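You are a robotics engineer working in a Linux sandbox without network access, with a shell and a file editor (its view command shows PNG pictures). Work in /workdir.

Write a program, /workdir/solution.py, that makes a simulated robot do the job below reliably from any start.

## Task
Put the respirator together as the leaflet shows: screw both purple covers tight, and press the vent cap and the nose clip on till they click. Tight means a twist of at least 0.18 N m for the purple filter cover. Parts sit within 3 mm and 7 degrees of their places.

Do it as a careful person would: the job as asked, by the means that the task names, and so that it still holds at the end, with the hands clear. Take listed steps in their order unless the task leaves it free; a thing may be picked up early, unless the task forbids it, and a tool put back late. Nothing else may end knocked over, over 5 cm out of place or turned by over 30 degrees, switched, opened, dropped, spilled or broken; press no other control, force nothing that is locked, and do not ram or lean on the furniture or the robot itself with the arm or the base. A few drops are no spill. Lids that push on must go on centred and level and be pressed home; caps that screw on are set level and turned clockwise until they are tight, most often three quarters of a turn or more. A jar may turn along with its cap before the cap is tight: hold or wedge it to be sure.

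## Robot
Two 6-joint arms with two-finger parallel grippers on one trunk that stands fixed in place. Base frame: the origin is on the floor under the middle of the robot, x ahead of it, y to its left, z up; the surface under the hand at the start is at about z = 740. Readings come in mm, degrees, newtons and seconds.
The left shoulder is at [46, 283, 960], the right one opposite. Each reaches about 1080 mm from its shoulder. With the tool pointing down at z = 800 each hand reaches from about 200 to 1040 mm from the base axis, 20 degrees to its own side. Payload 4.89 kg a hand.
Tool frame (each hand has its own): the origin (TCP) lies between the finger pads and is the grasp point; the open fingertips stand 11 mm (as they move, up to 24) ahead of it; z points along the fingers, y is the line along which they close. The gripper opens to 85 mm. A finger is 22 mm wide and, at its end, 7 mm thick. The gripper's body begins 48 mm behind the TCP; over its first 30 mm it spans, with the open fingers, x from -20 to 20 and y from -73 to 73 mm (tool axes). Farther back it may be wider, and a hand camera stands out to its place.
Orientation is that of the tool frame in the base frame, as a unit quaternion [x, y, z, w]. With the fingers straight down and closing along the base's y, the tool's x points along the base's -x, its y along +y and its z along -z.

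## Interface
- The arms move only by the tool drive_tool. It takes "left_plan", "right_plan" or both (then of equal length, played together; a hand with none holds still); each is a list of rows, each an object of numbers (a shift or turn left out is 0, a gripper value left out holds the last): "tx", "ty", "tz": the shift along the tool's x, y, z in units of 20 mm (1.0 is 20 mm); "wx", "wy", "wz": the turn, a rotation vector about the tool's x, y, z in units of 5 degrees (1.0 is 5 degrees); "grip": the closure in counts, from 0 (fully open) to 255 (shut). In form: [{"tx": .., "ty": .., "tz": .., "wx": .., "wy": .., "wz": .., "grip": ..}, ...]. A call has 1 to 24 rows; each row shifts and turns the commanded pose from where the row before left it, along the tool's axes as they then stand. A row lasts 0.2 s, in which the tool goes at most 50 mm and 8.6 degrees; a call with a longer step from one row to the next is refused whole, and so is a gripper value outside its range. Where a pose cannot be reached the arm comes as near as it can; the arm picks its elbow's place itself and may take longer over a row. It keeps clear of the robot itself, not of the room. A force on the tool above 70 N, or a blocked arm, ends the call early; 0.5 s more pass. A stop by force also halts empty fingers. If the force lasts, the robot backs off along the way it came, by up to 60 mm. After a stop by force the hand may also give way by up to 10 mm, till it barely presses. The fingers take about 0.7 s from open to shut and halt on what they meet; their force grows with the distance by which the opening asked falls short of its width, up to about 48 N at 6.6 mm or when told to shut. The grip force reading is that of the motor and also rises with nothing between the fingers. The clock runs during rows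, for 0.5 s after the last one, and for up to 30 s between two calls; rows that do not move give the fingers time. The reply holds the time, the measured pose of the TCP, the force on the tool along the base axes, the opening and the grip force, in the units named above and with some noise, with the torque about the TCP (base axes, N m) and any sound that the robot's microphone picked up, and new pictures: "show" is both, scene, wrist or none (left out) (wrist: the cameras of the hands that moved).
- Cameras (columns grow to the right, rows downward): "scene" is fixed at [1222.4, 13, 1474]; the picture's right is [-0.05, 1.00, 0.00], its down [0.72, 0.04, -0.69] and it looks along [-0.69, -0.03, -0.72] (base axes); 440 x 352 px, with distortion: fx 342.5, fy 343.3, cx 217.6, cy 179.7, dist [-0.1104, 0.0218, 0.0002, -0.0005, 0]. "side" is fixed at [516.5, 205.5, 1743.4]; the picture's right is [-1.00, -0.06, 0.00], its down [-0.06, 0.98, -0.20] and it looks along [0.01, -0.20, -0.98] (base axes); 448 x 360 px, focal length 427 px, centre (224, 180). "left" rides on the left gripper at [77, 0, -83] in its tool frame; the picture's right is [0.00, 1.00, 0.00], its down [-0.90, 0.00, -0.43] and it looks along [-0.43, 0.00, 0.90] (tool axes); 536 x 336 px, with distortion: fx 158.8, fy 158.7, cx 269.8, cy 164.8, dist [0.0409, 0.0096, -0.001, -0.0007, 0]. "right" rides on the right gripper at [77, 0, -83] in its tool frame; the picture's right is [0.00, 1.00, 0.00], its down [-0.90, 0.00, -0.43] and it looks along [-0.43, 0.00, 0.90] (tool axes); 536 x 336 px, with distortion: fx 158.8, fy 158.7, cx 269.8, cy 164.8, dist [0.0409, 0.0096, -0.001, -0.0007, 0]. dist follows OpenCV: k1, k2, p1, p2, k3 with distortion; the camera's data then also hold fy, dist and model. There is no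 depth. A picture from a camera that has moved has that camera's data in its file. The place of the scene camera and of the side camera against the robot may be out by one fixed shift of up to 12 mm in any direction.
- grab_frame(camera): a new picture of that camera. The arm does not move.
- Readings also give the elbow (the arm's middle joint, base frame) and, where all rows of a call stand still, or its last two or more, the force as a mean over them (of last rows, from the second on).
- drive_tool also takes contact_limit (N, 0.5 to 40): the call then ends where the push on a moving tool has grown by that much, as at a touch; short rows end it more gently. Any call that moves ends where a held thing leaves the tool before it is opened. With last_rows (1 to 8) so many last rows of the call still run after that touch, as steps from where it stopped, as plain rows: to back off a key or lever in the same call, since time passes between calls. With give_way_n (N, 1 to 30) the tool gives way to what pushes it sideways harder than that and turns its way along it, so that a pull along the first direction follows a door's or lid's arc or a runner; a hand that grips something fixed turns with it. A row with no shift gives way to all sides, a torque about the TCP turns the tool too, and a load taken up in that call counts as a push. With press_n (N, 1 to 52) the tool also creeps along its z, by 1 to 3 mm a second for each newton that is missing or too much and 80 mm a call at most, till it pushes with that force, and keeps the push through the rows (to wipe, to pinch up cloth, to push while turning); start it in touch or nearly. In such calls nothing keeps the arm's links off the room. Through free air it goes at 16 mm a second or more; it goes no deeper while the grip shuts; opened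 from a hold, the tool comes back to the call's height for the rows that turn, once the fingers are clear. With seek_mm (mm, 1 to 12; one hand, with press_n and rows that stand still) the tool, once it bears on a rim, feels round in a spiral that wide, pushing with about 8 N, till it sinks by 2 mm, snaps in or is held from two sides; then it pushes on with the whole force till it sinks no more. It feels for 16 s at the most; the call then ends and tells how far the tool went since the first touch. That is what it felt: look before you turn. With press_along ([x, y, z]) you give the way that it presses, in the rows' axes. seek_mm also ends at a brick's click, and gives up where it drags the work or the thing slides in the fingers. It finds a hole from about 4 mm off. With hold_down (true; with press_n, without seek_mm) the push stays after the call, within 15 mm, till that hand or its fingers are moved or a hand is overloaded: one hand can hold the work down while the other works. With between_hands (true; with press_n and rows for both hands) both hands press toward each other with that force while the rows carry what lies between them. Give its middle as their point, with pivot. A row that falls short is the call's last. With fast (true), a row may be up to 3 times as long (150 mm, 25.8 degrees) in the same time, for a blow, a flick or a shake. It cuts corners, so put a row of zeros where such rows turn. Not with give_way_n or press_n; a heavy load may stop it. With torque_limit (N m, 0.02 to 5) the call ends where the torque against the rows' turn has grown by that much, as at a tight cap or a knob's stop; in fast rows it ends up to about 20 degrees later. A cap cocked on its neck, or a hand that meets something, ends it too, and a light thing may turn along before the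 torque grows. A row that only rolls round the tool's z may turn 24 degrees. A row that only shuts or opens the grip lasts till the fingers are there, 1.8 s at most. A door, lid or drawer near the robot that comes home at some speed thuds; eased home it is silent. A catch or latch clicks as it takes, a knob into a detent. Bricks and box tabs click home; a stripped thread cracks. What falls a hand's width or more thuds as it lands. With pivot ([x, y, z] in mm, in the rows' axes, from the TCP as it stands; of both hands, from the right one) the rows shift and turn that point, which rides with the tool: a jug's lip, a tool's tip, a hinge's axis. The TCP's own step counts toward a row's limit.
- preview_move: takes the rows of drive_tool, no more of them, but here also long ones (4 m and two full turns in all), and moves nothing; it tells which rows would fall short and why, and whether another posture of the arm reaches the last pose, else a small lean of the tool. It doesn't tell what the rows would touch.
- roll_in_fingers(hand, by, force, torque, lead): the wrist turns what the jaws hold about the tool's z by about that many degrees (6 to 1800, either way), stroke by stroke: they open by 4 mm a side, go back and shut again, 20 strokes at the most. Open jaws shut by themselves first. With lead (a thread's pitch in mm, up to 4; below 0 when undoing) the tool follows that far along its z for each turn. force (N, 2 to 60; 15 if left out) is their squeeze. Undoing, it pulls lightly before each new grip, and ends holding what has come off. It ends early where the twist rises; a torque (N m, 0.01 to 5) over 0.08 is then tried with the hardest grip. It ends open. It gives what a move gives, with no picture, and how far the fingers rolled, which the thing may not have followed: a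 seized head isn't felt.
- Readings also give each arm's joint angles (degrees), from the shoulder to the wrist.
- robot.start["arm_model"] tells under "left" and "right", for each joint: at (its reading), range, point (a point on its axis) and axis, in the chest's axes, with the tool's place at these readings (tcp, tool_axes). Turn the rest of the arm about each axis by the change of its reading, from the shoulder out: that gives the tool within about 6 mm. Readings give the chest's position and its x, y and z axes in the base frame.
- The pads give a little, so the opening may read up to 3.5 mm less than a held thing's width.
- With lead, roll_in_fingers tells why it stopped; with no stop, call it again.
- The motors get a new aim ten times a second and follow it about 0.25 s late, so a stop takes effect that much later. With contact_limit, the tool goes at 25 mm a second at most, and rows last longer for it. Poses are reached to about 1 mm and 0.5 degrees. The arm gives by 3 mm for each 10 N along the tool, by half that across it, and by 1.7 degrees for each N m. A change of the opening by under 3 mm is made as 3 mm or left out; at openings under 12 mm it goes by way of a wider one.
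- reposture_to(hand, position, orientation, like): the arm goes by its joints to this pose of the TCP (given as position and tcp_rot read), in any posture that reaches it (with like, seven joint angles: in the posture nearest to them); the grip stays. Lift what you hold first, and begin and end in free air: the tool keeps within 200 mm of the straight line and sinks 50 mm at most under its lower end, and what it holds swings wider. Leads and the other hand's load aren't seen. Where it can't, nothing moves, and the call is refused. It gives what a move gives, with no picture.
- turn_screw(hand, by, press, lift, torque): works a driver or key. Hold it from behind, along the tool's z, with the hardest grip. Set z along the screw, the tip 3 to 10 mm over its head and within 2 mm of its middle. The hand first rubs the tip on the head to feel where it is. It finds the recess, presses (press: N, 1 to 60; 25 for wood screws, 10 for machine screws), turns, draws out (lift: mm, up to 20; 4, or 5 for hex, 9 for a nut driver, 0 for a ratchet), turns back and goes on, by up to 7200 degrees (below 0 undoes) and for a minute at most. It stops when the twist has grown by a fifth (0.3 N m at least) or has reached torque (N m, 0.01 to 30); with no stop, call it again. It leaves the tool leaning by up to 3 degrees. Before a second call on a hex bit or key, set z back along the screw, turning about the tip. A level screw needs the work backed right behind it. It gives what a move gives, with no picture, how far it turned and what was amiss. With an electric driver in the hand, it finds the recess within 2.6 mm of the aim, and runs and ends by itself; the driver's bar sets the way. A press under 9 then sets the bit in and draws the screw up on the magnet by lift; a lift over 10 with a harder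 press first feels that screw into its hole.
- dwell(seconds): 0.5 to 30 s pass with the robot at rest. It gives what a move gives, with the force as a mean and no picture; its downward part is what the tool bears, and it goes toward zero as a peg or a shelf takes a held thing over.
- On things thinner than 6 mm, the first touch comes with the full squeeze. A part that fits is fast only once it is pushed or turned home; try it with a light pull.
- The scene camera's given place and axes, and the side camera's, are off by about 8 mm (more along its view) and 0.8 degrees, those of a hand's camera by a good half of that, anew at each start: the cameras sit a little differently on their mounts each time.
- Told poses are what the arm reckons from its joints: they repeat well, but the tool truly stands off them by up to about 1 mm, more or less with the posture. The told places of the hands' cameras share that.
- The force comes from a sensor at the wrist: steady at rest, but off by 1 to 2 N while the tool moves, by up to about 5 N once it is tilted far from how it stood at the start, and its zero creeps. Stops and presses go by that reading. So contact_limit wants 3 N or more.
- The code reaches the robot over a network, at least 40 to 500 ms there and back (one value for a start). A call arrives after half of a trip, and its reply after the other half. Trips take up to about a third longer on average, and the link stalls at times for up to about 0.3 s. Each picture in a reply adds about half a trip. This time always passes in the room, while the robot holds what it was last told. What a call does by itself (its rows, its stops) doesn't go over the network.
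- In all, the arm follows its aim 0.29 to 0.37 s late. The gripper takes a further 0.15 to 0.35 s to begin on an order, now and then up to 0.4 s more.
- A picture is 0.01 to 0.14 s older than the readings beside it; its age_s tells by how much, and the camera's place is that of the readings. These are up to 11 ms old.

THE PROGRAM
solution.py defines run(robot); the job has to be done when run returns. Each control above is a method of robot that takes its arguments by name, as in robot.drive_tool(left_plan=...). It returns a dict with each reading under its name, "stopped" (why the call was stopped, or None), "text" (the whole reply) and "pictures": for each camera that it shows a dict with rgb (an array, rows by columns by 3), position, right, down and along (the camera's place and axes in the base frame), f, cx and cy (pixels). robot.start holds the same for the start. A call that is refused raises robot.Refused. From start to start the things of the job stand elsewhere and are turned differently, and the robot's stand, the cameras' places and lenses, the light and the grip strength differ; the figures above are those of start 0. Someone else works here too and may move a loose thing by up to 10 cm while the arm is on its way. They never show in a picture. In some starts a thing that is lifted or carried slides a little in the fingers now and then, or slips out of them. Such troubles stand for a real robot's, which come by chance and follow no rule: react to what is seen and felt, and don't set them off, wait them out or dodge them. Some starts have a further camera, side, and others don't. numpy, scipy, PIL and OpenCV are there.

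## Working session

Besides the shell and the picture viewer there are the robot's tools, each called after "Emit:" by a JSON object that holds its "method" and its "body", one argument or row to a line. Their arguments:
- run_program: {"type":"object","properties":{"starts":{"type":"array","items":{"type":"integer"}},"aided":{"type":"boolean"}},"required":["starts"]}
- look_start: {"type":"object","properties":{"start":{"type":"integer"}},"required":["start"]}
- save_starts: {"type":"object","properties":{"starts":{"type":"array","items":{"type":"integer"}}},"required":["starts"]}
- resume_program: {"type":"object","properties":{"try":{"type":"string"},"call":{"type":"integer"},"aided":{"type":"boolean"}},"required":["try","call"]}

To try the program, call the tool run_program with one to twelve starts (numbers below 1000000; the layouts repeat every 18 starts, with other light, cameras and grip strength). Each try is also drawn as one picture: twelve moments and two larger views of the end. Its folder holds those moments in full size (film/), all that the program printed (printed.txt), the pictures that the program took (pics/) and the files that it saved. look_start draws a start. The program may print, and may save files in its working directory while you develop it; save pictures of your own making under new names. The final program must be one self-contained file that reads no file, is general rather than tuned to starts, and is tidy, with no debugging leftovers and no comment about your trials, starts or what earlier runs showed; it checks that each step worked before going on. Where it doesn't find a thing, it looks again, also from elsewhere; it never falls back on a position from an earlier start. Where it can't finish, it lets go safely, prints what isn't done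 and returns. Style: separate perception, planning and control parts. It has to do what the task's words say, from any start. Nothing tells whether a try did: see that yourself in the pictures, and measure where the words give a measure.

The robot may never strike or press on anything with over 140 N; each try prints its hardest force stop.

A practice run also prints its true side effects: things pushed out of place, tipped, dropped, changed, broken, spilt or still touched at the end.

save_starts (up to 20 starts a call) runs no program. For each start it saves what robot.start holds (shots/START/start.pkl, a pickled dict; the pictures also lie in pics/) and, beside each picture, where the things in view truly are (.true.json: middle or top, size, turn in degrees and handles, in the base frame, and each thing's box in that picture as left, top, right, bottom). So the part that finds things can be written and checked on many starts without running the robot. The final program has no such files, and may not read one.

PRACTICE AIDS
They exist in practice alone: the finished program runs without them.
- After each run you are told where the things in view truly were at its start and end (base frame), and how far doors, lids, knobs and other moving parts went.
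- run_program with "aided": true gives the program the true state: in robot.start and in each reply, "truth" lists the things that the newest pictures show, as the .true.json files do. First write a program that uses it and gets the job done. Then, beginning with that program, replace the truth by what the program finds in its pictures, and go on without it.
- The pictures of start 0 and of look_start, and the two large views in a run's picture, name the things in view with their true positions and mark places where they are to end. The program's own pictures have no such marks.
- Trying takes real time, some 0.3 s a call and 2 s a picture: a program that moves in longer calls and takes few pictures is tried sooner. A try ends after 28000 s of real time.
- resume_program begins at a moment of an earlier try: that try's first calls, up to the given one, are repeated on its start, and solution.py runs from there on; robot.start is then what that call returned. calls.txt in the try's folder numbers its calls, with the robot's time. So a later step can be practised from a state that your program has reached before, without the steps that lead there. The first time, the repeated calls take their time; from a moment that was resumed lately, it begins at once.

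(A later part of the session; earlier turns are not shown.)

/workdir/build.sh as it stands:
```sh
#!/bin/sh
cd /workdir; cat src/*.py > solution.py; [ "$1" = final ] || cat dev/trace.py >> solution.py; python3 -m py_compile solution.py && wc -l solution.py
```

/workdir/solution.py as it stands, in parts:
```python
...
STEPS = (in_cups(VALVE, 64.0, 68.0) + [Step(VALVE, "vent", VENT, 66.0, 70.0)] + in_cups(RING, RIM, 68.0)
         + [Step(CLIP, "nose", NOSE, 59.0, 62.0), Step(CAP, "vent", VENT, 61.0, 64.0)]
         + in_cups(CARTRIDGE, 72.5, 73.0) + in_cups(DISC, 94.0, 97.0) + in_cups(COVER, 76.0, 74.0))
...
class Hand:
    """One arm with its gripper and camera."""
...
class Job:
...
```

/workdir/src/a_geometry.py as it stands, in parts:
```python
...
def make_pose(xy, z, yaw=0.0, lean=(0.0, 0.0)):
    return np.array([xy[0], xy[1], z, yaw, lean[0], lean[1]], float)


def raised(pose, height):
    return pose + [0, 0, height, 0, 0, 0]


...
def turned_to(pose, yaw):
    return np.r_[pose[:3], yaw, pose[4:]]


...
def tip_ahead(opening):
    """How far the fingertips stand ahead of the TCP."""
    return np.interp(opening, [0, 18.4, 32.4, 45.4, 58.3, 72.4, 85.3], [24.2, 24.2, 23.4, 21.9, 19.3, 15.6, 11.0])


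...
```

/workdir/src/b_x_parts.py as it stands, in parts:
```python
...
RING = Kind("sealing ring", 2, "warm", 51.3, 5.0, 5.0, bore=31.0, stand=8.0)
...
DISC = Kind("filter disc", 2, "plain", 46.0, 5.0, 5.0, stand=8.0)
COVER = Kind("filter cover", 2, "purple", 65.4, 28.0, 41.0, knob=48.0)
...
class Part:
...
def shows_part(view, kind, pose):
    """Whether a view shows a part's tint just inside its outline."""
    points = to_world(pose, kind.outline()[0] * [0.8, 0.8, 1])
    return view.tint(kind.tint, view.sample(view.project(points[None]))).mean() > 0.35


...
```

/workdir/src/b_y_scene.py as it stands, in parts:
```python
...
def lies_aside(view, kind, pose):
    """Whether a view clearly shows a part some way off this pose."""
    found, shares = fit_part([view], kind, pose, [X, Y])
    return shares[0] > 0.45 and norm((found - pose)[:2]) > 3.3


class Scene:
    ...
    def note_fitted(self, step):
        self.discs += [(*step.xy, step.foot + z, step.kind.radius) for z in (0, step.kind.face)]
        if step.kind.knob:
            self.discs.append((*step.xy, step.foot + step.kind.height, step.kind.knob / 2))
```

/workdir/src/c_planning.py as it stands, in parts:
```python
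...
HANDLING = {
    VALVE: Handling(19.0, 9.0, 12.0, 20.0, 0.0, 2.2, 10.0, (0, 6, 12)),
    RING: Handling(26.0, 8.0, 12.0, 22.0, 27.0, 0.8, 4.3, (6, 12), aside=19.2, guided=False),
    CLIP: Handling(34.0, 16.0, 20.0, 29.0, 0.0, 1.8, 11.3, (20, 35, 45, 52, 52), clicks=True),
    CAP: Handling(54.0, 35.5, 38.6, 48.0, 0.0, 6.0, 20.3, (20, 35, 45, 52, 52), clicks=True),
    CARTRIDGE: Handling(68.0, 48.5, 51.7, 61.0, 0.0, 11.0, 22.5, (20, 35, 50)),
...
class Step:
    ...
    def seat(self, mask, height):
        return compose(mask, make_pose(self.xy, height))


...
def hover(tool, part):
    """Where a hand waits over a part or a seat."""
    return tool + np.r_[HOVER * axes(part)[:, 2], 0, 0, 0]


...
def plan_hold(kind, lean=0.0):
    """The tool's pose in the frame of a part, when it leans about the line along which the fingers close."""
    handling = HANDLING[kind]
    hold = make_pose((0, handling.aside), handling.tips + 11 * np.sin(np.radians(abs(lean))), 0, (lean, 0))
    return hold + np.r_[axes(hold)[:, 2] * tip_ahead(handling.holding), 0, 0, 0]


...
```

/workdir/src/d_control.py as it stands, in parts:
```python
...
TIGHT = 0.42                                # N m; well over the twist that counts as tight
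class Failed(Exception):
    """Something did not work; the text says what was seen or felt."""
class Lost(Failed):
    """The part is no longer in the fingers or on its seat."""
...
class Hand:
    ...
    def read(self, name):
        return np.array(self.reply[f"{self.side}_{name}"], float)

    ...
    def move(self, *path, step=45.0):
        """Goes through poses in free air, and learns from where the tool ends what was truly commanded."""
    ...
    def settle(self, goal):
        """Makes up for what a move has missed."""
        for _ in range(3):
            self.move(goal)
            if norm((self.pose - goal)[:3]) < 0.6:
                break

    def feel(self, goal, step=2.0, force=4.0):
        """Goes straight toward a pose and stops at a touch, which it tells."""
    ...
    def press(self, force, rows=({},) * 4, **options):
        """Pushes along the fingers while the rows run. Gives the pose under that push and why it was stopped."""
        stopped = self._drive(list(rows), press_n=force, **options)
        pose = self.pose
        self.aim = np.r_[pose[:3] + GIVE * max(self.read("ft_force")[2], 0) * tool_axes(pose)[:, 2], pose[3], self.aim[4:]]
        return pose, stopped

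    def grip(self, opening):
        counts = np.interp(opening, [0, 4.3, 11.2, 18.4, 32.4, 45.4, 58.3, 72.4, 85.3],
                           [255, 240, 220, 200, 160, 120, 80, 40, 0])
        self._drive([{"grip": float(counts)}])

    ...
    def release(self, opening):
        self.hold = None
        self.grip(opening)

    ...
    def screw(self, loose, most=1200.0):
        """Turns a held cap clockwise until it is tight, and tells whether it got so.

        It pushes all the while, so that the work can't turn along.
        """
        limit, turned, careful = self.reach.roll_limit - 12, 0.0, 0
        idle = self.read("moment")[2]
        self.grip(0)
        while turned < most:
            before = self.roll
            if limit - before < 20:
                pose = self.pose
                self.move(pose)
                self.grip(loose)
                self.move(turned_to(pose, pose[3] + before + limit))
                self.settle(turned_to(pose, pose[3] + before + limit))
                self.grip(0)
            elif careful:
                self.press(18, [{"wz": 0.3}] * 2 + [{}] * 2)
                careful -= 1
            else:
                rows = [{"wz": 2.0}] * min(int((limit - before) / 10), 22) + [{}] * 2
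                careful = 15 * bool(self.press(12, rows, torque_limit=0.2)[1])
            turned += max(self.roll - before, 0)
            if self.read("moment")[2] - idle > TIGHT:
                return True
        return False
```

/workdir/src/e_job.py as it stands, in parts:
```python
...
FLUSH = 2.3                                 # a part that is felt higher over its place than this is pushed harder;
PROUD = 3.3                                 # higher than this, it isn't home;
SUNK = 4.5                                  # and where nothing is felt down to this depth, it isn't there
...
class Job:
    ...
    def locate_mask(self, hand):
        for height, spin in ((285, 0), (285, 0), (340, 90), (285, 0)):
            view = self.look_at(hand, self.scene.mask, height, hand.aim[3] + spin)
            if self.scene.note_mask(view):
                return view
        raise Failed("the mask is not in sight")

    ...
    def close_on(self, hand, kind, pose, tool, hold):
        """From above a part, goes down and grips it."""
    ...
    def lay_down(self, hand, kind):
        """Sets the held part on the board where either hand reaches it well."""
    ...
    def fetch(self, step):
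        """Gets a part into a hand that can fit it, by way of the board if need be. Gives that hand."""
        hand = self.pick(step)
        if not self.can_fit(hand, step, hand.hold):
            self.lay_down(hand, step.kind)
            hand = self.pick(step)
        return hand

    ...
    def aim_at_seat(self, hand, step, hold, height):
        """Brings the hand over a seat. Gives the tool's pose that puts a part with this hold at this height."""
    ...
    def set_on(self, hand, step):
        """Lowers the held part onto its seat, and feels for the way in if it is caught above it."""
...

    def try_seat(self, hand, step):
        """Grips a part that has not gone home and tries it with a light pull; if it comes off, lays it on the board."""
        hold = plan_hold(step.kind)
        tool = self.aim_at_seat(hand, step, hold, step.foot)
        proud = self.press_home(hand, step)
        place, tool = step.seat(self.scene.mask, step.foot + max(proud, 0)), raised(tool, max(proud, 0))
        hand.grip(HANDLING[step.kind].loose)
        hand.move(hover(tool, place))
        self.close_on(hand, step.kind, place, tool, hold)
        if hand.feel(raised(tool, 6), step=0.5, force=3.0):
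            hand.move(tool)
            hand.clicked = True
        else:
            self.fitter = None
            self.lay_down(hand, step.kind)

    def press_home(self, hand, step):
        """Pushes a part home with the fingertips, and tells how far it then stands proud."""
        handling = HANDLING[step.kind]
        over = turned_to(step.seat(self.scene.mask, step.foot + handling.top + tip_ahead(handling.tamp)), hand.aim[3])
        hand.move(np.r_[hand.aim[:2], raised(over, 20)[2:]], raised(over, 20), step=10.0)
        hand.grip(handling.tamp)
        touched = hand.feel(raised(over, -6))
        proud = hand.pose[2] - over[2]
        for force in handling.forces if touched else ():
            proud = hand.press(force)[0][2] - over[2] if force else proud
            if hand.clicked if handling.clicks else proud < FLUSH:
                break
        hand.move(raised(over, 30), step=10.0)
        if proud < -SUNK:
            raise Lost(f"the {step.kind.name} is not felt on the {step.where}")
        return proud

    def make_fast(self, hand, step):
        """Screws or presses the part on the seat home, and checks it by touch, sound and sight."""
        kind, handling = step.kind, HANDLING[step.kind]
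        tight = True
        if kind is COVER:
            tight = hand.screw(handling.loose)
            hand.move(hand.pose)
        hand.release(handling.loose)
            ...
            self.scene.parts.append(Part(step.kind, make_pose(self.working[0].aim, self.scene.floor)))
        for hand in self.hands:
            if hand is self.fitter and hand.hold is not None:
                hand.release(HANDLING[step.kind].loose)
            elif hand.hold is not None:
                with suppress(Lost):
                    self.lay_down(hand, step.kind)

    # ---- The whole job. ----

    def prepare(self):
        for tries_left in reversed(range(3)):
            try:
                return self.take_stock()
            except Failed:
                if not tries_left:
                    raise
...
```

```bash
cd /workdir; grep -B9 -A8 "met something on its way" runs/029_start63/trace.txt | cut -c1-170; echo; grep -B8 -A3 "fell short" runs/028_start60/trace.txt | cut -c1-170; echo; tail -14 runs/029_start61/trace.txt | cut -c1-170
```

```text
      feel True [-0.1  0.1  8.9] F [-0.4  0.   1.9]
     * 675.3 [] it sank and bears again, or is held from two sides; the comm at [714.4, -107.1, 843.0]
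      seek [ 714.4 -107.1  843.   239.6   -0.    -0.4] nd): it sank and bears again, or is held from
     * 686.5 ['heard: snap']  at [714.9, -106.9, 857.5]
   proud 0.0 clicked True
[80] t=716 pick filter cartridge right at [826.8  -6.1 831.  114.9  -0.3   0. ] hold [-0.2  0.  32.2  0.   0.   0. ] w=52.1 g=17.9
   aim [ 717.2 -172.8  853.7  119.8   -0.    -0. ]
      feel True [ 0.2 -0.7  5.3] F [ 0.4  0.1 -0.1]
     * 739.7 [] the force on the tool passed its limit at 82 N (the reading at [720.0, -177.6, 875.0]
  !press_home: Failed the hand met something on its way
   aim [ 719.5 -176.8  853.6  119.9   -0.    -0. ]
   proud 1.8 clicked False
      feel True [-0.   0.4 -6. ] F [-0.5  0.4  0.1]
   tried seat, fast True
   proud -0.7 clicked True
[87] t=799 pick filter cartridge right at [ 595.7 -213.6  830.9  115.1   -0.    -0.3] hold [-0.5  0.  30.9  0.   0.   0. ] w=51.5 g=17.8
   aim [ 785.2 -112.5  852.4  119.9   -0.    -0. ]
      feel True [0.9 0.1 2.4] F [ 0.1  0.7 -1.5]

      feel True [ 0.4 -0.2 -5.9] F [-0.5 -0.2  1.4]
   set anew, fitter True
   proud 0.5 clicked True
[63] t=557 pick vent cap left at [765.9 255.1 827.7 175.1  -0.5   0.1] hold [ 0.3  0.  28.9  0.   0.   0. ] w=38.8 g=23.4
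   aim [761.  -96.5 838.9 170.1  -0.   -0. ]
      feel True [0.7 0.2 8.7] F [-1.1  0.7  0.4]
      feel True [0.7 0.2 8.7] F [-1.5  0.6  0.8]
      feel True [0.6 0.2 8.6] F [-1.5  0.5  0.7]
  !press_home: Failed the arm fell short
   aim [765.3 -97.1 841.7 170.1  -0.   -0. ]
     * 608.2 ['heard: snap'] the force on the tool passed its limit at 74 N (the readings at [767.9, -97.9, 858.2]
   proud 0.7 clicked True

[114] t=1021 pick filter disc right at [ 539.8 -165.4  821.4  185.    -0.3    0.1] hold [ 0.1  0.  22.2  0.   0.   0. ] w=45.9 g=20.1
   aim [648.9 -34.4 865.2 180.8  -0.   -0. ]
      feel True [0.2 0.2 4.6] F [ 0.  -0.4  2. ]
   proud 0.1 clicked False
[119] t=1062 pick filter disc right at [ 434.3 -100.9  829.6  184.7   -0.3   -0. ] hold [-0.5  0.  22.5  0.   0.   0. ] w=45.6 g=19.6
   aim [713.7  31.7 865.5 180.8  -0.   -0. ]
      feel True [ 0.4 -0.2  4.5] F [-0.1 -0.6  0.7]
   proud 0.2 clicked False
  !attempt: Failed the filter disc stands 3 mm proud
   aim [713.3  31.6 868.6 180.8  -0.   -0. ]
   proud -0.2 clicked False
     * 1107.6 [] the held thing left the tool; the commanded pose is now the at [713.7, 31.9, 873.3]
  !try_seat: Lost the part left the fingers
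  !pick: Missing no loose filter disc is in sight
```

```bash
cd /workdir; python3 - <<'E'
s=open('src/e_job.py').read()
a=s.index('    def try_seat'); b=s.index('    # ---- The whole job. ----')
s=s[:a]+'''    def try_seat(self, hand, step):
        """Goes back to a part that has not gone home. If it yields to a light pull, lays it on the board again."""
        hold = plan_hold(step.kind)
        tool = self.aim_at_seat(hand, step, hold, step.foot)
        if step.kind in (RING, DISC):       # they lie in recesses, and can only be pressed again
            return
        proud = max(self.press_home(hand, step), 0)
        place, tool = step.seat(self.scene.mask, step.foot + proud), raised(tool, proud)
        hand.grip(HANDLING[step.kind].loose)
        hand.move(hover(tool, place))
        try:
            self.close_on(hand, step.kind, place, tool, hold)
            fast = hand.feel(raised(tool, 6), step=0.5, force=3.0)
        except Failed:
            return
        if fast:
            hand.move(tool)
            hand.clicked = True
        else:
            self.fitter = None
            self.lay_down(hand, step.kind)

    def press_home(self, hand, step):
        """Pushes a part home with the fingertips, and tells how far it then stands proud."""
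        handling = HANDLING[step.kind]
        over = turned_to(step.seat(self.scene.mask, step.foot + handling.top + tip_ahead(handling.tamp)), hand.aim[3])
        hand.move(np.r_[hand.aim[:2], raised(over, 20)[2:]], raised(over, 20), step=10.0)
        hand.grip(handling.tamp)
        touched = hand.feel(raised(over, -6))
        proud = hand.pose[2] - over[2]
        for force in handling.forces if touched else ():
            proud = hand.press(force)[0][2] - over[2] if force else proud
            if hand.clicked if handling.clicks else proud < FLUSH:
                break
        hand.move(raised(over, 30), step=10.0)
        return proud

    def make_fast(self, hand, step):
        """Screws or presses the part on the seat home, and checks it by touch, sound and sight."""
        kind, handling = step.kind, HANDLING[step.kind]
        tight = kind is not COVER or hand.hold is not None and hand.screw(handling.loose)
        hand.release(handling.loose)
        proud = self.press_home(hand, step)
        view = self.locate_mask(hand)
        place = step.seat(self.scene.mask, step.foot + max(proud, 0))
        if proud < -SUNK or not shows_part(view, kind, place):
            self.fitter = None
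            raise Lost(f"the {kind.name} is not on the {step.where}")
        if lies_aside(view, kind, place):
            raise Failed(f"the {kind.name} lies off its place")
        if proud > PROUD:
            raise Failed(f"the {kind.name} stands {proud:.0f} mm proud")
        if not tight:
            raise Failed(f"the {kind.name} does not get tight")
        if handling.clicks and not hand.clicked:
            raise Failed(f"the {kind.name} has not clicked")

    def attempt(self, step):
        if self.fitter:
            self.try_seat(self.fitter, step)
        if not self.fitter:
            self.set_on(self.fetch(step), step)
        self.make_fast(self.fitter, step)
        self.fitter = None
        self.scene.note_fitted(step)

    def recover(self, step, trouble):
        """Empties the hands after a trouble; a part that is on its seat stays there."""
        if isinstance(trouble, Lost) and not self.fitter:
            self.scene.parts.append(Part(step.kind, make_pose(self.working[0].aim, self.scene.floor)))
        for hand in self.hands:
            if hand is self.fitter and hand.hold is not None:
                hand.release(HANDLING[step.kind].loose)
            elif hand.hold is not None:
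                with suppress(Lost):
                    self.lay_down(hand, step.kind)

'''+s[b:]
open('src/e_job.py','w').write(s)
p='src/d_control.py'; s=open(p).read()
a=s.index('        while turned < most:')
s=s[:a]+'''        while turned < most and not tight:
            before = self.roll
            if limit - before < 20:
                pose = self.pose
                self.move(pose)
                self.grip(loose)
                self.move(turned_to(pose, pose[3] + before + limit))
                self.settle(turned_to(pose, pose[3] + before + limit))
                self.grip(0)
            elif careful:
                self.press(18, [{"wz": 0.3}] * 2 + [{}] * 2)
                careful -= 1
            else:
                rows = [{"wz": 2.0}] * min(int((limit - before) / 10), 22) + [{}] * 2
                careful = 15 * bool(self.press(12, rows, torque_limit=0.2)[1])
            turned += max(self.roll - before, 0)
            tight = self.read("moment")[2] - idle > TIGHT
        self.move(self.pose)
        return tight
'''
s=s.replace("limit, turned, careful = self.reach.roll_limit - 12, 0.0, 0","limit, turned, careful, tight = self.reach.roll_limit - 12, 0.0, 0, False")
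open(p,'w').write(s)
E
sed -n '/def screw/,$p' src/d_control.py | head -12; ./build.sh
```

```text
    def screw(self, loose, most=1200.0):
        """Turns a held cap clockwise until it is tight, and tells whether it got so.

        It pushes all the while, so that the work can't turn along.
        """
        limit, turned, careful, tight = self.reach.roll_limit - 12, 0.0, 0, False
        idle = self.read("moment")[2]
        self.grip(0)
        while turned < most and not tight:
            before = self.roll
            if limit - before < 20:
                pose = self.pose
1383 solution.py
```

```bash
cd /workdir; cat >> solution.py <<'E'
DONE = set()
_ph = Job.press_home
def press_home(self, hand, step):
    r = _ph(self, hand, step)
    if JOB[1] in (1, 3, 6, 7, 10, 11) and ('p', JOB[1]) not in DONE: DONE.add(('p', JOB[1])); return 3.4
    return r
Job.press_home = press_home
_wd = Job.withdraw
def withdraw(self):
    for step in STEPS[-2:]:
        hand = self.working[0]; hold = plan_hold(COVER)
        tool = self.aim_at_seat(hand, step, hold, step.foot); hand.grip(76)
        self.close_on(hand, COVER, step.seat(self.scene.mask, step.foot), tool, hold); hand.grip(0); hand.press(18)
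        r0, m0 = hand.roll, hand.read('moment')[2]; out = []
        for _ in range(8):
            hand.press(18, [{"wz": 0.15}] + [{}] * 2); out.append(f'{hand.roll - r0:.1f}:{hand.read("moment")[2] - m0:.2f}')
            if hand.read("moment")[2] - m0 > 0.4: break
        print('retighten', ' '.join(out))
        hand.move(hand.pose); hand.release(76); hand.move(raised(hand.aim, 50))
    _wd(self)
Job.withdraw = withdraw
E
```

```text
(no output)
```

Emit:
{"method": "run_program", "body": {
  "starts": [64,65],
  "aided": true
}}

```text
start 64: the program ran to its end; ended at 1262 s after 782 calls; force stops 0; side effects: none; picture: runs/030_start64/film.png
truly, at the start (base frame, mm): respirator mask middle [716.0, -37.0, 789.0], turned -135.0 degrees; blue valve disc middle [433.0, -63.0, 754.0], turned 96.0 degrees; blue valve disc middle [635.0, -256.0, 754.0], turned 48.0 degrees; blue valve disc middle [565.0, 125.0, 751.0], turned 63.0 degrees; orange sealing ring middle [720.0, 171.0, 759.0], turned -135.0 degrees; grey filter cartridge middle [660.0, 110.0, 762.0], turned -175.0 degrees; white filter disc middle [815.0, 210.0, 759.0], turned -135.0 degrees; orange sealing ring middle [508.0, -41.0, 759.0], turned -135.0 degrees; grey filter cartridge middle [658.0, -170.0, 762.0], turned 33.0 degrees; white filter disc middle [469.0, -136.0, 759.0], turned -135.0 degrees; purple filter cover middle [983.0, 170.0, 769.0], turned -108.0 degrees; purple filter cover middle [477.0, -237.0, 769.0], turned -53.0 degrees; silver vent cap middle [769.0, 99.0, 759.0], turned 94.0 degrees; yellow nose clip middle [538.0, -156.0, 755.0], turned -13.0 degrees; leaflet middle [857.0, -256.0, 873.0], turned -137.0 degrees; teal project board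 middle [681.0, -2.0, 748.0], turned -135.0 degrees
truly, at the end (base frame, mm): respirator mask middle [711.0, -34.0, 789.0], turned -135.0 degrees; blue valve disc middle [674.0, 2.0, 824.0], turned 90.0 degrees; blue valve disc middle [744.0, -2.0, 822.0], turned 39.0 degrees; blue valve disc middle [679.0, -67.0, 822.0], turned 68.0 degrees; orange sealing ring middle [678.0, -68.0, 819.0], turned -138.0 degrees; grey filter cartridge middle [680.0, -67.0, 835.0], turned 180.0 degrees; white filter disc middle [680.0, -67.0, 848.0], turned -129.0 degrees; orange sealing ring middle [744.0, -3.0, 819.0], turned -132.0 degrees; grey filter cartridge middle [744.0, -1.0, 835.0], turned 39.0 degrees; white filter disc middle [744.0, -1.0, 848.0], turned -130.0 degrees; purple filter cover middle [679.0, -67.0, 843.0], turned -149.0 degrees; purple filter cover middle [743.0, -2.0, 843.0], turned -62.0 degrees; silver vent cap middle [674.0, 2.0, 824.0], turned 99.0 degrees; yellow nose clip middle [744.0, -67.0, 817.0], turned 45.0 degrees
retighten 0.2:0.25 0.9:0.43
retighten 0.3:0.27 0.9:0.23 1.3:0.32 2.5:0.33 2.9:0.30 3.7:0.48
last step 12 cpu 35 pics 118 | s1[39] !attempt: Failed the valve disc stands 3 mm proud | s1[41] tried seat, fast True | s3[52] !attempt: Failed the sealing ring stands 3 mm proud | s3[54] tried seat, fast True | s6[70] !attempt: Failed the vent cap stands 3 mm proud | s6[72] tried seat, fast True | s7[78] !attempt: Failed the filter cartridge stands 3 mm proud | s7[80] tried seat, fast True | s10[96] !attempt: Failed the filter disc stands 3 mm proud | s10[98] tried seat, fast True | s11[106] !attempt: Failed the filter cover stands 3 mm proud | s11[108] tried seat, fast True

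start 65: the program ran to its end; ended at 1296 s after 820 calls; force stops 1, the hardest at 70 N; side effects: none; picture: runs/030_start65/film.png
truly, at the start (base frame, mm): respirator mask middle [752.0, -73.0, 789.0], turned -135.0 degrees; blue valve disc middle [653.0, -133.0, 754.0], turned -20.0 degrees; blue valve disc middle [710.0, -250.0, 754.0], turned -180.0 degrees; blue valve disc middle [660.0, 112.0, 754.0], turned -93.0 degrees; orange sealing ring middle [755.0, 136.0, 759.0], turned -135.0 degrees; grey filter cartridge middle [805.0, 255.0, 762.0], turned 12.0 degrees; white filter disc middle [851.0, 175.0, 759.0], turned -135.0 degrees; orange sealing ring middle [543.0, -76.0, 759.0], turned -135.0 degrees; grey filter cartridge middle [626.0, -190.0, 762.0], turned 139.0 degrees; white filter disc middle [504.0, -172.0, 759.0], turned -135.0 degrees; purple filter cover middle [907.0, 60.0, 769.0], turned 72.0 degrees; purple filter cover middle [598.0, -342.0, 769.0], turned -93.0 degrees; silver vent cap middle [847.0, -7.0, 759.0], turned 117.0 degrees; yellow nose clip middle [550.0, 27.0, 755.0], turned -50.0 degrees; teal project board middle [716.0, -37.0, 748.0], turned -135.0 degrees
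truly, at the end (base frame, mm): respirator mask middle [749.0, -71.0, 789.0], turned -135.0 degrees; blue valve disc middle [716.0, -103.0, 822.0], turned -13.0 degrees; blue valve disc middle [781.0, -38.0, 822.0], turned -174.0 degrees; blue valve disc middle [712.0, -34.0, 824.0], turned -57.0 degrees; orange sealing ring middle [717.0, -104.0, 819.0], turned -131.0 degrees; grey filter cartridge middle [782.0, -38.0, 835.0], turned 36.0 degrees; white filter disc middle [716.0, -102.0, 848.0], turned -132.0 degrees; orange sealing ring middle [781.0, -38.0, 819.0], turned -139.0 degrees; grey filter cartridge middle [717.0, -103.0, 835.0], turned 143.0 degrees; white filter disc middle [782.0, -38.0, 848.0], turned -132.0 degrees; purple filter cover middle [716.0, -103.0, 843.0], turned 58.0 degrees; purple filter cover middle [781.0, -38.0, 843.0], turned -114.0 degrees; silver vent cap middle [712.0, -34.0, 824.0], turned 123.0 degrees; yellow nose clip middle [781.0, -103.0, 817.0], turned -135.0 degrees
retighten 0.2:0.23 0.9:0.31 1.4:0.35 2.1:0.35 2.7:0.38 3.6:0.50
retighten 0.2:0.25 0.6:0.34 1.4:0.38 2.3:0.39 3.0:0.32 3.8:0.42
last step 12 cpu 36 pics 121 | s1[38] !attempt: Failed the valve disc stands 3 mm proud | s1[40] tried seat, fast False | s1[44] * 307.7 [] the force on the tool passed its limit at 70 N (the reading at [784.0, -40.6, 8 | s1[44] seek [784.  -40.6 842.9 164.8  -0.1   0. ] and): the force on the tool passed its limit | s3[55] !attempt: Failed the sealing ring stands 3 mm proud | s3[57] tried seat, fast True | s6[73] !attempt: Failed the vent cap stands 3 mm proud | s6[75] tried seat, fast True | s7[81] !attempt: Failed the filter cartridge stands 3 mm proud | s7[83] tried seat, fast True | s10[99] !attempt: Failed the filter disc stands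 3 mm proud | s10[101] tried seat, fast True | s11[109] !attempt: Failed the filter cover stands 3 mm proud | s11[111] tried seat, fast True
```

```bash
cd /workdir; grep -n "pick filter cover" -A3 runs/024_start51/trace.txt | cut -c1-120; awk '$2>715 && $2<800' runs/024_start51/calls.txt | tr '\n' ';' | sed 's/ s drive_tool//g'
```

```text
50:[85] t=767 pick filter cover right at [ 560.  -247.4  828.5  175.3    0.1    0.2] hold [-0.5  0.  29.5  0.   0.   0. 
51-   aim [ 649.1 -105.9  854.5  180.    -0.    -0. ]
52-      feel True [0.3 0.1 5.2] F [-1.2 -0.3  0.2]
53-     * 842.6 [] the torque grew by the amount asked; the commanded pose is  at [647.7, -107.0, 853.4]
--
56:[90] t=895 pick filter cover left at [800.1 266.8 829.  185.2  -0.   -0. ] hold [-0.3  0.  29.8  0.   0.   0. ] w=65.
57-   aim [713.7 -40.3 854.8 179.9  -0.   -0. ]
58-      feel True [ 0.4 -0.2  3.8] F [2.  0.7 0.4]
59-     * 973.5 [] the torque grew by the amount asked; the commanded pose is n at [713.9, -40.2, 853.0]
416 717.9;417 719.2 s dwell;418 719.5 s grab_frame;419 722.0;420 723.3 s dwell;421 723.6 s grab_frame;422 725.0;423 727.9;424 729.4;425 731.1;426 733.1;427 736.7;428 738.4;429 740.2;430 741.5 s dwell;431 741.9 s grab_frame;432 744.9;433 746.2 s dwell;434 746.5 s grab_frame;435 749.6;436 751.8;437 753.2 s dwell;438 753.5 s grab_frame;439 755.3;440 758.1;441 759.3;442 760.5;443 761.6;444 763.2;445 765.2;446 766.7;447 769.7;448 771.0 s dwell;449 771.3 s grab_frame;450 773.7;451 775.1 s dwell;452 775.4 s grab_frame;453 776.8;454 780.8;455 782.5;456 787.1;457 788.2;458 790.2;459 796.0;
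```

```bash
cd /workdir; awk '$2>795 && $2<850' runs/024_start51/calls.txt | tr '\n' ';' | sed 's/ s drive_tool//g'; ./build.sh final; cat >> solution.py <<'E'


def run(robot):
    hand = Hand(robot, 'right'); print(hand.pose, hand.roll, hand.opening, hand.read('moment'))
    hand.move(hand.pose); pose = hand.pose
    hand.grip(76); hand.move(turned_to(pose, pose[3] + hand.roll + 100)); hand.settle(turned_to(pose, pose[3] + hand.roll + 100)); idle = hand.read('moment')[2]
    hand.grip(0); out = []
    for force in (12, 12, 18, 18, 18, 18, 18):
        hand.press(force, [{"wz": 0.3}] * 2 + [{}] * 2); out.append((force, round(hand.roll, 1), round(hand.read('moment')[2] - idle, 3)))
    print(out)
E
```

```text
459 796.0;460 800.7;461 801.9;462 803.0;463 804.2;464 806.4;465 812.1;466 815.5;467 816.6;468 818.0;469 823.8;470 828.6;471 829.7;472 830.9;473 832.0;474 834.4;475 840.1;476 842.6;477 844.4;478 846.1;479 847.9;480 849.7;1319 solution.py
```

Emit:
{"method": "resume_program", "body": {
  "try": "024_start51",
  "call": 459,
  "aided": true
}}

```text
start 51: the program ran to its end; ended at 819 s after 12 calls; force stops 0; side effects: resp cover1 is still touched; picture: runs/031_start51/film.png
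truly, at the start (base frame, mm): respirator mask middle [681.0, -73.0, 789.0], turned -135.0 degrees; blue valve disc middle [909.0, 161.0, 754.0], turned -72.0 degrees; blue valve disc middle [708.0, 235.0, 754.0], turned -19.0 degrees; blue valve disc middle [409.0, -100.0, 754.0], turned 36.0 degrees; orange sealing ring middle [684.0, 136.0, 759.0], turned -135.0 degrees; grey filter cartridge middle [795.0, 37.0, 762.0], turned -24.0 degrees; white filter disc middle [780.0, 175.0, 759.0], turned -135.0 degrees; orange sealing ring middle [472.0, -76.0, 759.0], turned -135.0 degrees; grey filter cartridge middle [502.0, 17.0, 762.0], turned 150.0 degrees; white filter disc middle [433.0, -172.0, 759.0], turned -135.0 degrees; purple filter cover middle [799.0, 266.0, 769.0], turned -48.0 degrees; purple filter cover middle [559.0, -245.0, 769.0], turned 53.0 degrees; silver vent cap middle [827.0, -37.0, 759.0], turned -49.0 degrees; yellow nose clip middle [600.0, 88.0, 755.0], turned 114.0 degrees; teal project board middle [646.0, -37.0, 748.0], turned -135.0 degrees
truly, at the end (base frame, mm): respirator mask middle [681.0, -73.0, 789.0], turned -135.0 degrees; blue valve disc middle [644.0, -37.0, 824.0], turned -82.0 degrees; blue valve disc middle [713.0, -41.0, 822.0], turned -23.0 degrees; blue valve disc middle [648.0, -106.0, 822.0], turned 40.0 degrees; orange sealing ring middle [649.0, -106.0, 819.0], turned -131.0 degrees; grey filter cartridge middle [649.0, -106.0, 835.0], turned -19.0 degrees; white filter disc middle [648.0, -105.0, 848.0], turned -147.0 degrees; orange sealing ring middle [713.0, -42.0, 819.0], turned -138.0 degrees; grey filter cartridge middle [714.0, -41.0, 835.0], turned 145.0 degrees; white filter disc middle [713.0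, -42.0, 848.0], turned -129.0 degrees; purple filter cover middle [799.0, 266.0, 769.0], turned -48.0 degrees; purple filter cover middle [648.0, -106.0, 848.0], turned -103.0 degrees; silver vent cap middle [644.0, -37.0, 824.0], turned -54.0 degrees; yellow nose clip middle [713.0, -106.0, 817.0], turned 45.0 degrees; teal project board middle [646.0, -37.0, 748.0], turned -135.0 degrees; leaflet middle [869.0, -230.0, 873.0], turned -132.0 degrees
[ 6.48900000e+02 -1.05900000e+02  8.55900000e+02  2.18028812e+02
 -3.95783594e-01 -2.57522582e-01] -21.5 76.0 [-0.04 -0.01  0.  ]
[(12, np.float64(-18.6), np.float64(0.05)), (12, np.float64(-15.8), np.float64(0.04)), (18, np.float64(-12.8), np.float64(0.04)), (18, np.float64(-9.5), np.float64(0.04)), (18, np.float64(-6.6), np.float64(0.01)), (18, np.float64(-3.5), np.float64(0.02)), (18, np.float64(-0.8), np.float64(0.03))]
```

```bash
cd /workdir; ./build.sh final; python3 -m pyflakes solution.py 2>&1 | head; grep -n "say(\|print(\|open(\|truth" solution.py; awk 'length>125{print FILENAME": "FNR": "length}' src/*.py; python3 - <<'E'
import ast,re
s=open('solution.py').read(); t=ast.parse(s)
names=[n.name for n in ast.walk(t) if isinstance(n,(ast.FunctionDef,ast.ClassDef))]+[x.id for n in t.body if isinstance(n,ast.Assign) for tt in n.targets for x in ast.walk(tt) if isinstance(x,ast.Name)]+[n.target.id for n in ast.walk(t) if isinstance(n,ast.AnnAssign)]
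print([n for n in names if len(re.findall(r'\b'+n+r'\b',s))<2])
E
sed -n '1,150p' src/e_job.py
```

```text
1319 solution.py
python3.13: No module named pyflakes
1313:            print(f"Stopped: {trouble}. Not done: " + ", ".join(f"{step.kind.name} ({step.where})" for step in steps) + ".")
src/b_x_parts.py: 59: 129
src/b_x_parts.py: 109: 126
src/b_y_scene.py: 9: 126
src/e_job.py: 127: 131
[]


# ======================================================================================
# The job
# ======================================================================================

TRIES = 8
FLUSH = 2.3                                 # a part that is felt higher over its place than this is pushed harder;
PROUD = 3.3                                 # higher than this, it isn't home;
SUNK = 4.5                                  # and where nothing is felt down to this depth, it isn't there
CALIBRATION = ((-155, 250, 0), (-155, 320, 16), (-90, 320, 0), (-90, 250, 12), (0, 250, 0),      # roll, height, slant
               (0, 310, 0), (90, 250, 0), (90, 320, 12), (155, 320, 0), (155, 250, 16))


class Job:
    def __init__(self, robot):
        self.robot = robot
        self.hands = [Hand(robot, side) for side in ("right", "left")]
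        self.working = list(self.hands)     # the hands that are not parked
        self.fitter = None                  # the hand that has set the present part on its seat
        self.scene = Scene(make_pose((700, 0), TABLE + BOARD_HEIGHT))

    # ---- Moving about. ----

    def park(self, hand):
        if hand in self.working:
            hand.move(*plan_route(self.scene, hand.reach, hand.aim, plan_parking(hand.reach)))
            self.working.remove(hand)

    def go(self, hand, goal):
        for other in self.hands:
            if other is not hand:
                self.park(other)
        self.working = [hand]
        hand.move(*plan_route(self.scene, hand.reach, hand.aim, goal))

    def look_at(self, hand, point, height=255.0, yaw=None, slant=0.0):
        pose = plan_view(self.scene, hand.reach, point, height, hand.aim[3] if yaw is None else yaw, slant)
        if pose is None:
            raise Failed("no view from above is in reach")
        self.go(hand, pose)
        return hand.look()

    def nearest_hands(self, point):
        return sorted(self.hands, key=lambda hand: norm(point[:2] - hand.reach.base[:2]))

    # ---- Finding things. ----

    def find_board(self):
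        pictures = self.robot.start["pictures"]
        tools = {hand.side: hand.pose for hand in self.hands}
        board = find_board([View(picture, tool=tools.get(name)) for name, picture in pictures.items()])
        if board is None:
            board = find_board([self.look_at(hand, np.array([x, hand.reach.base[1] / 3]), 450, 180)
                                for hand in self.hands for x in (400, 700)])
        if board is None:
            raise Failed("the board is not in sight")
        self.scene.board = board

    def sweep(self, height=300.0):
        """Views of the whole board from above, each with the hand that took it."""
        board, views = self.scene.board, []
        for x in (350, 200, 50, -50, -200, -350):
            hand = self.nearest_hands(to_world(board, [np.sign(x) * 300, 0, 0]))[0]
            views.append((hand, self.look_at(hand, to_world(board, [x, 0, 0]), height, board[3] + 180 * (x < 0))))
        return views

    def calibrate(self, hand):
        scene = self.scene
        for _ in range(3):
            yaws = scene.mask[3] + np.arange(0, 180, 5)
            view = self.look_at(hand, scene.mask, 300)
            scene.mask = match_mask(view, scene.mask, 130, yaws, scene.discs)[1]
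            ahead = hand.reach.heading(scene.mask) + 180
            views = [self.look_at(hand, scene.mask, height, ahead - roll, slant)
                     for roll, height, slant in CALIBRATION[::1 if hand.roll < 0 else -1]]
            mount, mask, shares = calibrate(views, scene.mask, scene.discs)
            scene.mask = max((turned_to(mask, mask[3] + half) for half in (0, 180)),
                             key=lambda pose: sum(pin_contrast(view, pose) for view in views))
            if np.sort(shares)[1] > 0.25:
                hand.mount = mount
                return
        raise Failed(f"the {hand.side} camera does not show the mask clearly")

    def take_stock(self):
        scene = self.scene
        self.find_board()
        views = self.sweep()
        scene.mask = max((match_mask(view, make_pose(view.eye, scene.floor), 150, np.arange(0, 180, 15), scene.discs)
                          for _, view in views), key=lambda match: match[0])[1]
        for hand in sorted(self.hands, key=lambda hand: hand not in self.working):
            self.calibrate(hand)
        for hand, view in views:
            view.set_mount(hand.mount)
        views = [view for _, view in views]
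        board = find_board(views)
        scene.board = scene.board if board is None else board
        scene.note_parts(views, scene.board, np.add(BOARD, 60), np.inf)
        scene.rails = [part.pose[:2] for part in scene.parts if part.kind.stand]

    def locate_mask(self, hand):
        for height, spin in ((285, 0), (285, 0), (340, 90), (285, 0)):
            view = self.look_at(hand, self.scene.mask, height, hand.aim[3] + spin)
            if self.scene.note_mask(view):
                return view
        raise Failed("the mask is not in sight")

    def locate(self, step):
        """A loose part for this step, seen from above by the hand that is to take it, with the view."""
        scene = self.scene
        for sweep_height, least in ((None, 0.4), (300, 0.3), (360, 0.2)):
            if sweep_height:
                scene.note_parts([view for _, view in self.sweep(sweep_height)], scene.board, np.add(BOARD, 160), np.inf)
            for _ in range(6):
                known = [part for part in scene.parts if part.kind is step.kind]
                if not known:
                    break
                aim = max(known, key=lambda part: min(part.score, 0.8) - norm(part.pose[:2] - self.working[0].aim[:2]) / 2e4)
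                hand = self.choose_hand(aim, step)
                for height, spin in ((255, 0), (300, 100)):
                    with suppress(Failed):
                        view = self.look_at(hand, aim.pose, height, hand.aim[3] + spin)
                        scene.note_parts([view], aim.pose, (280, 280), 50)
                        for part in scene.parts:
                            if part.kind is step.kind and part.score > least and norm((part.pose - aim.pose)[:2]) < 30:
                                return hand, part, view
                scene.parts = [part for part in scene.parts if part.kind is not step.kind or norm((part.pose - aim.pose)[:2]) > 30]
        raise Missing(f"no loose {step.kind.name} is in sight")

    def choose_hand(self, part, step):
        """The hand that can do most with a part: take it and fit it, or else take it with the least lean."""
        def worth(hand):
            grasp = plan_grasp(self.scene, hand.reach, part, hand.aim[3])
            return -np.inf if grasp is None else self.can_fit(hand, step, grasp[1]) - abs(grasp[1][4])

        return max(self.nearest_hands(part.pose), key=worth)

    def can_fit(self, hand, step, hold):
        seat = step.seat(self.scene.mask, step.low)
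        return not hold[4] and plan_setting(self.scene, hand.reach, step.kind, seat, hold, 180) is not None

    # ---- Handling parts. ----

    def approach(self, hand, part, view):
        """Brings the open hand over a part, measuring it on the way. Gives the grasp."""
        scene, views = self.scene, [view]
        part.pose = measure_part(views, part, scene.floor)
        hand.grip(HANDLING[part.kind].wide)
        for _ in range(4):
            grasp = plan_grasp(scene, hand.reach, part, hand.aim[3])
```

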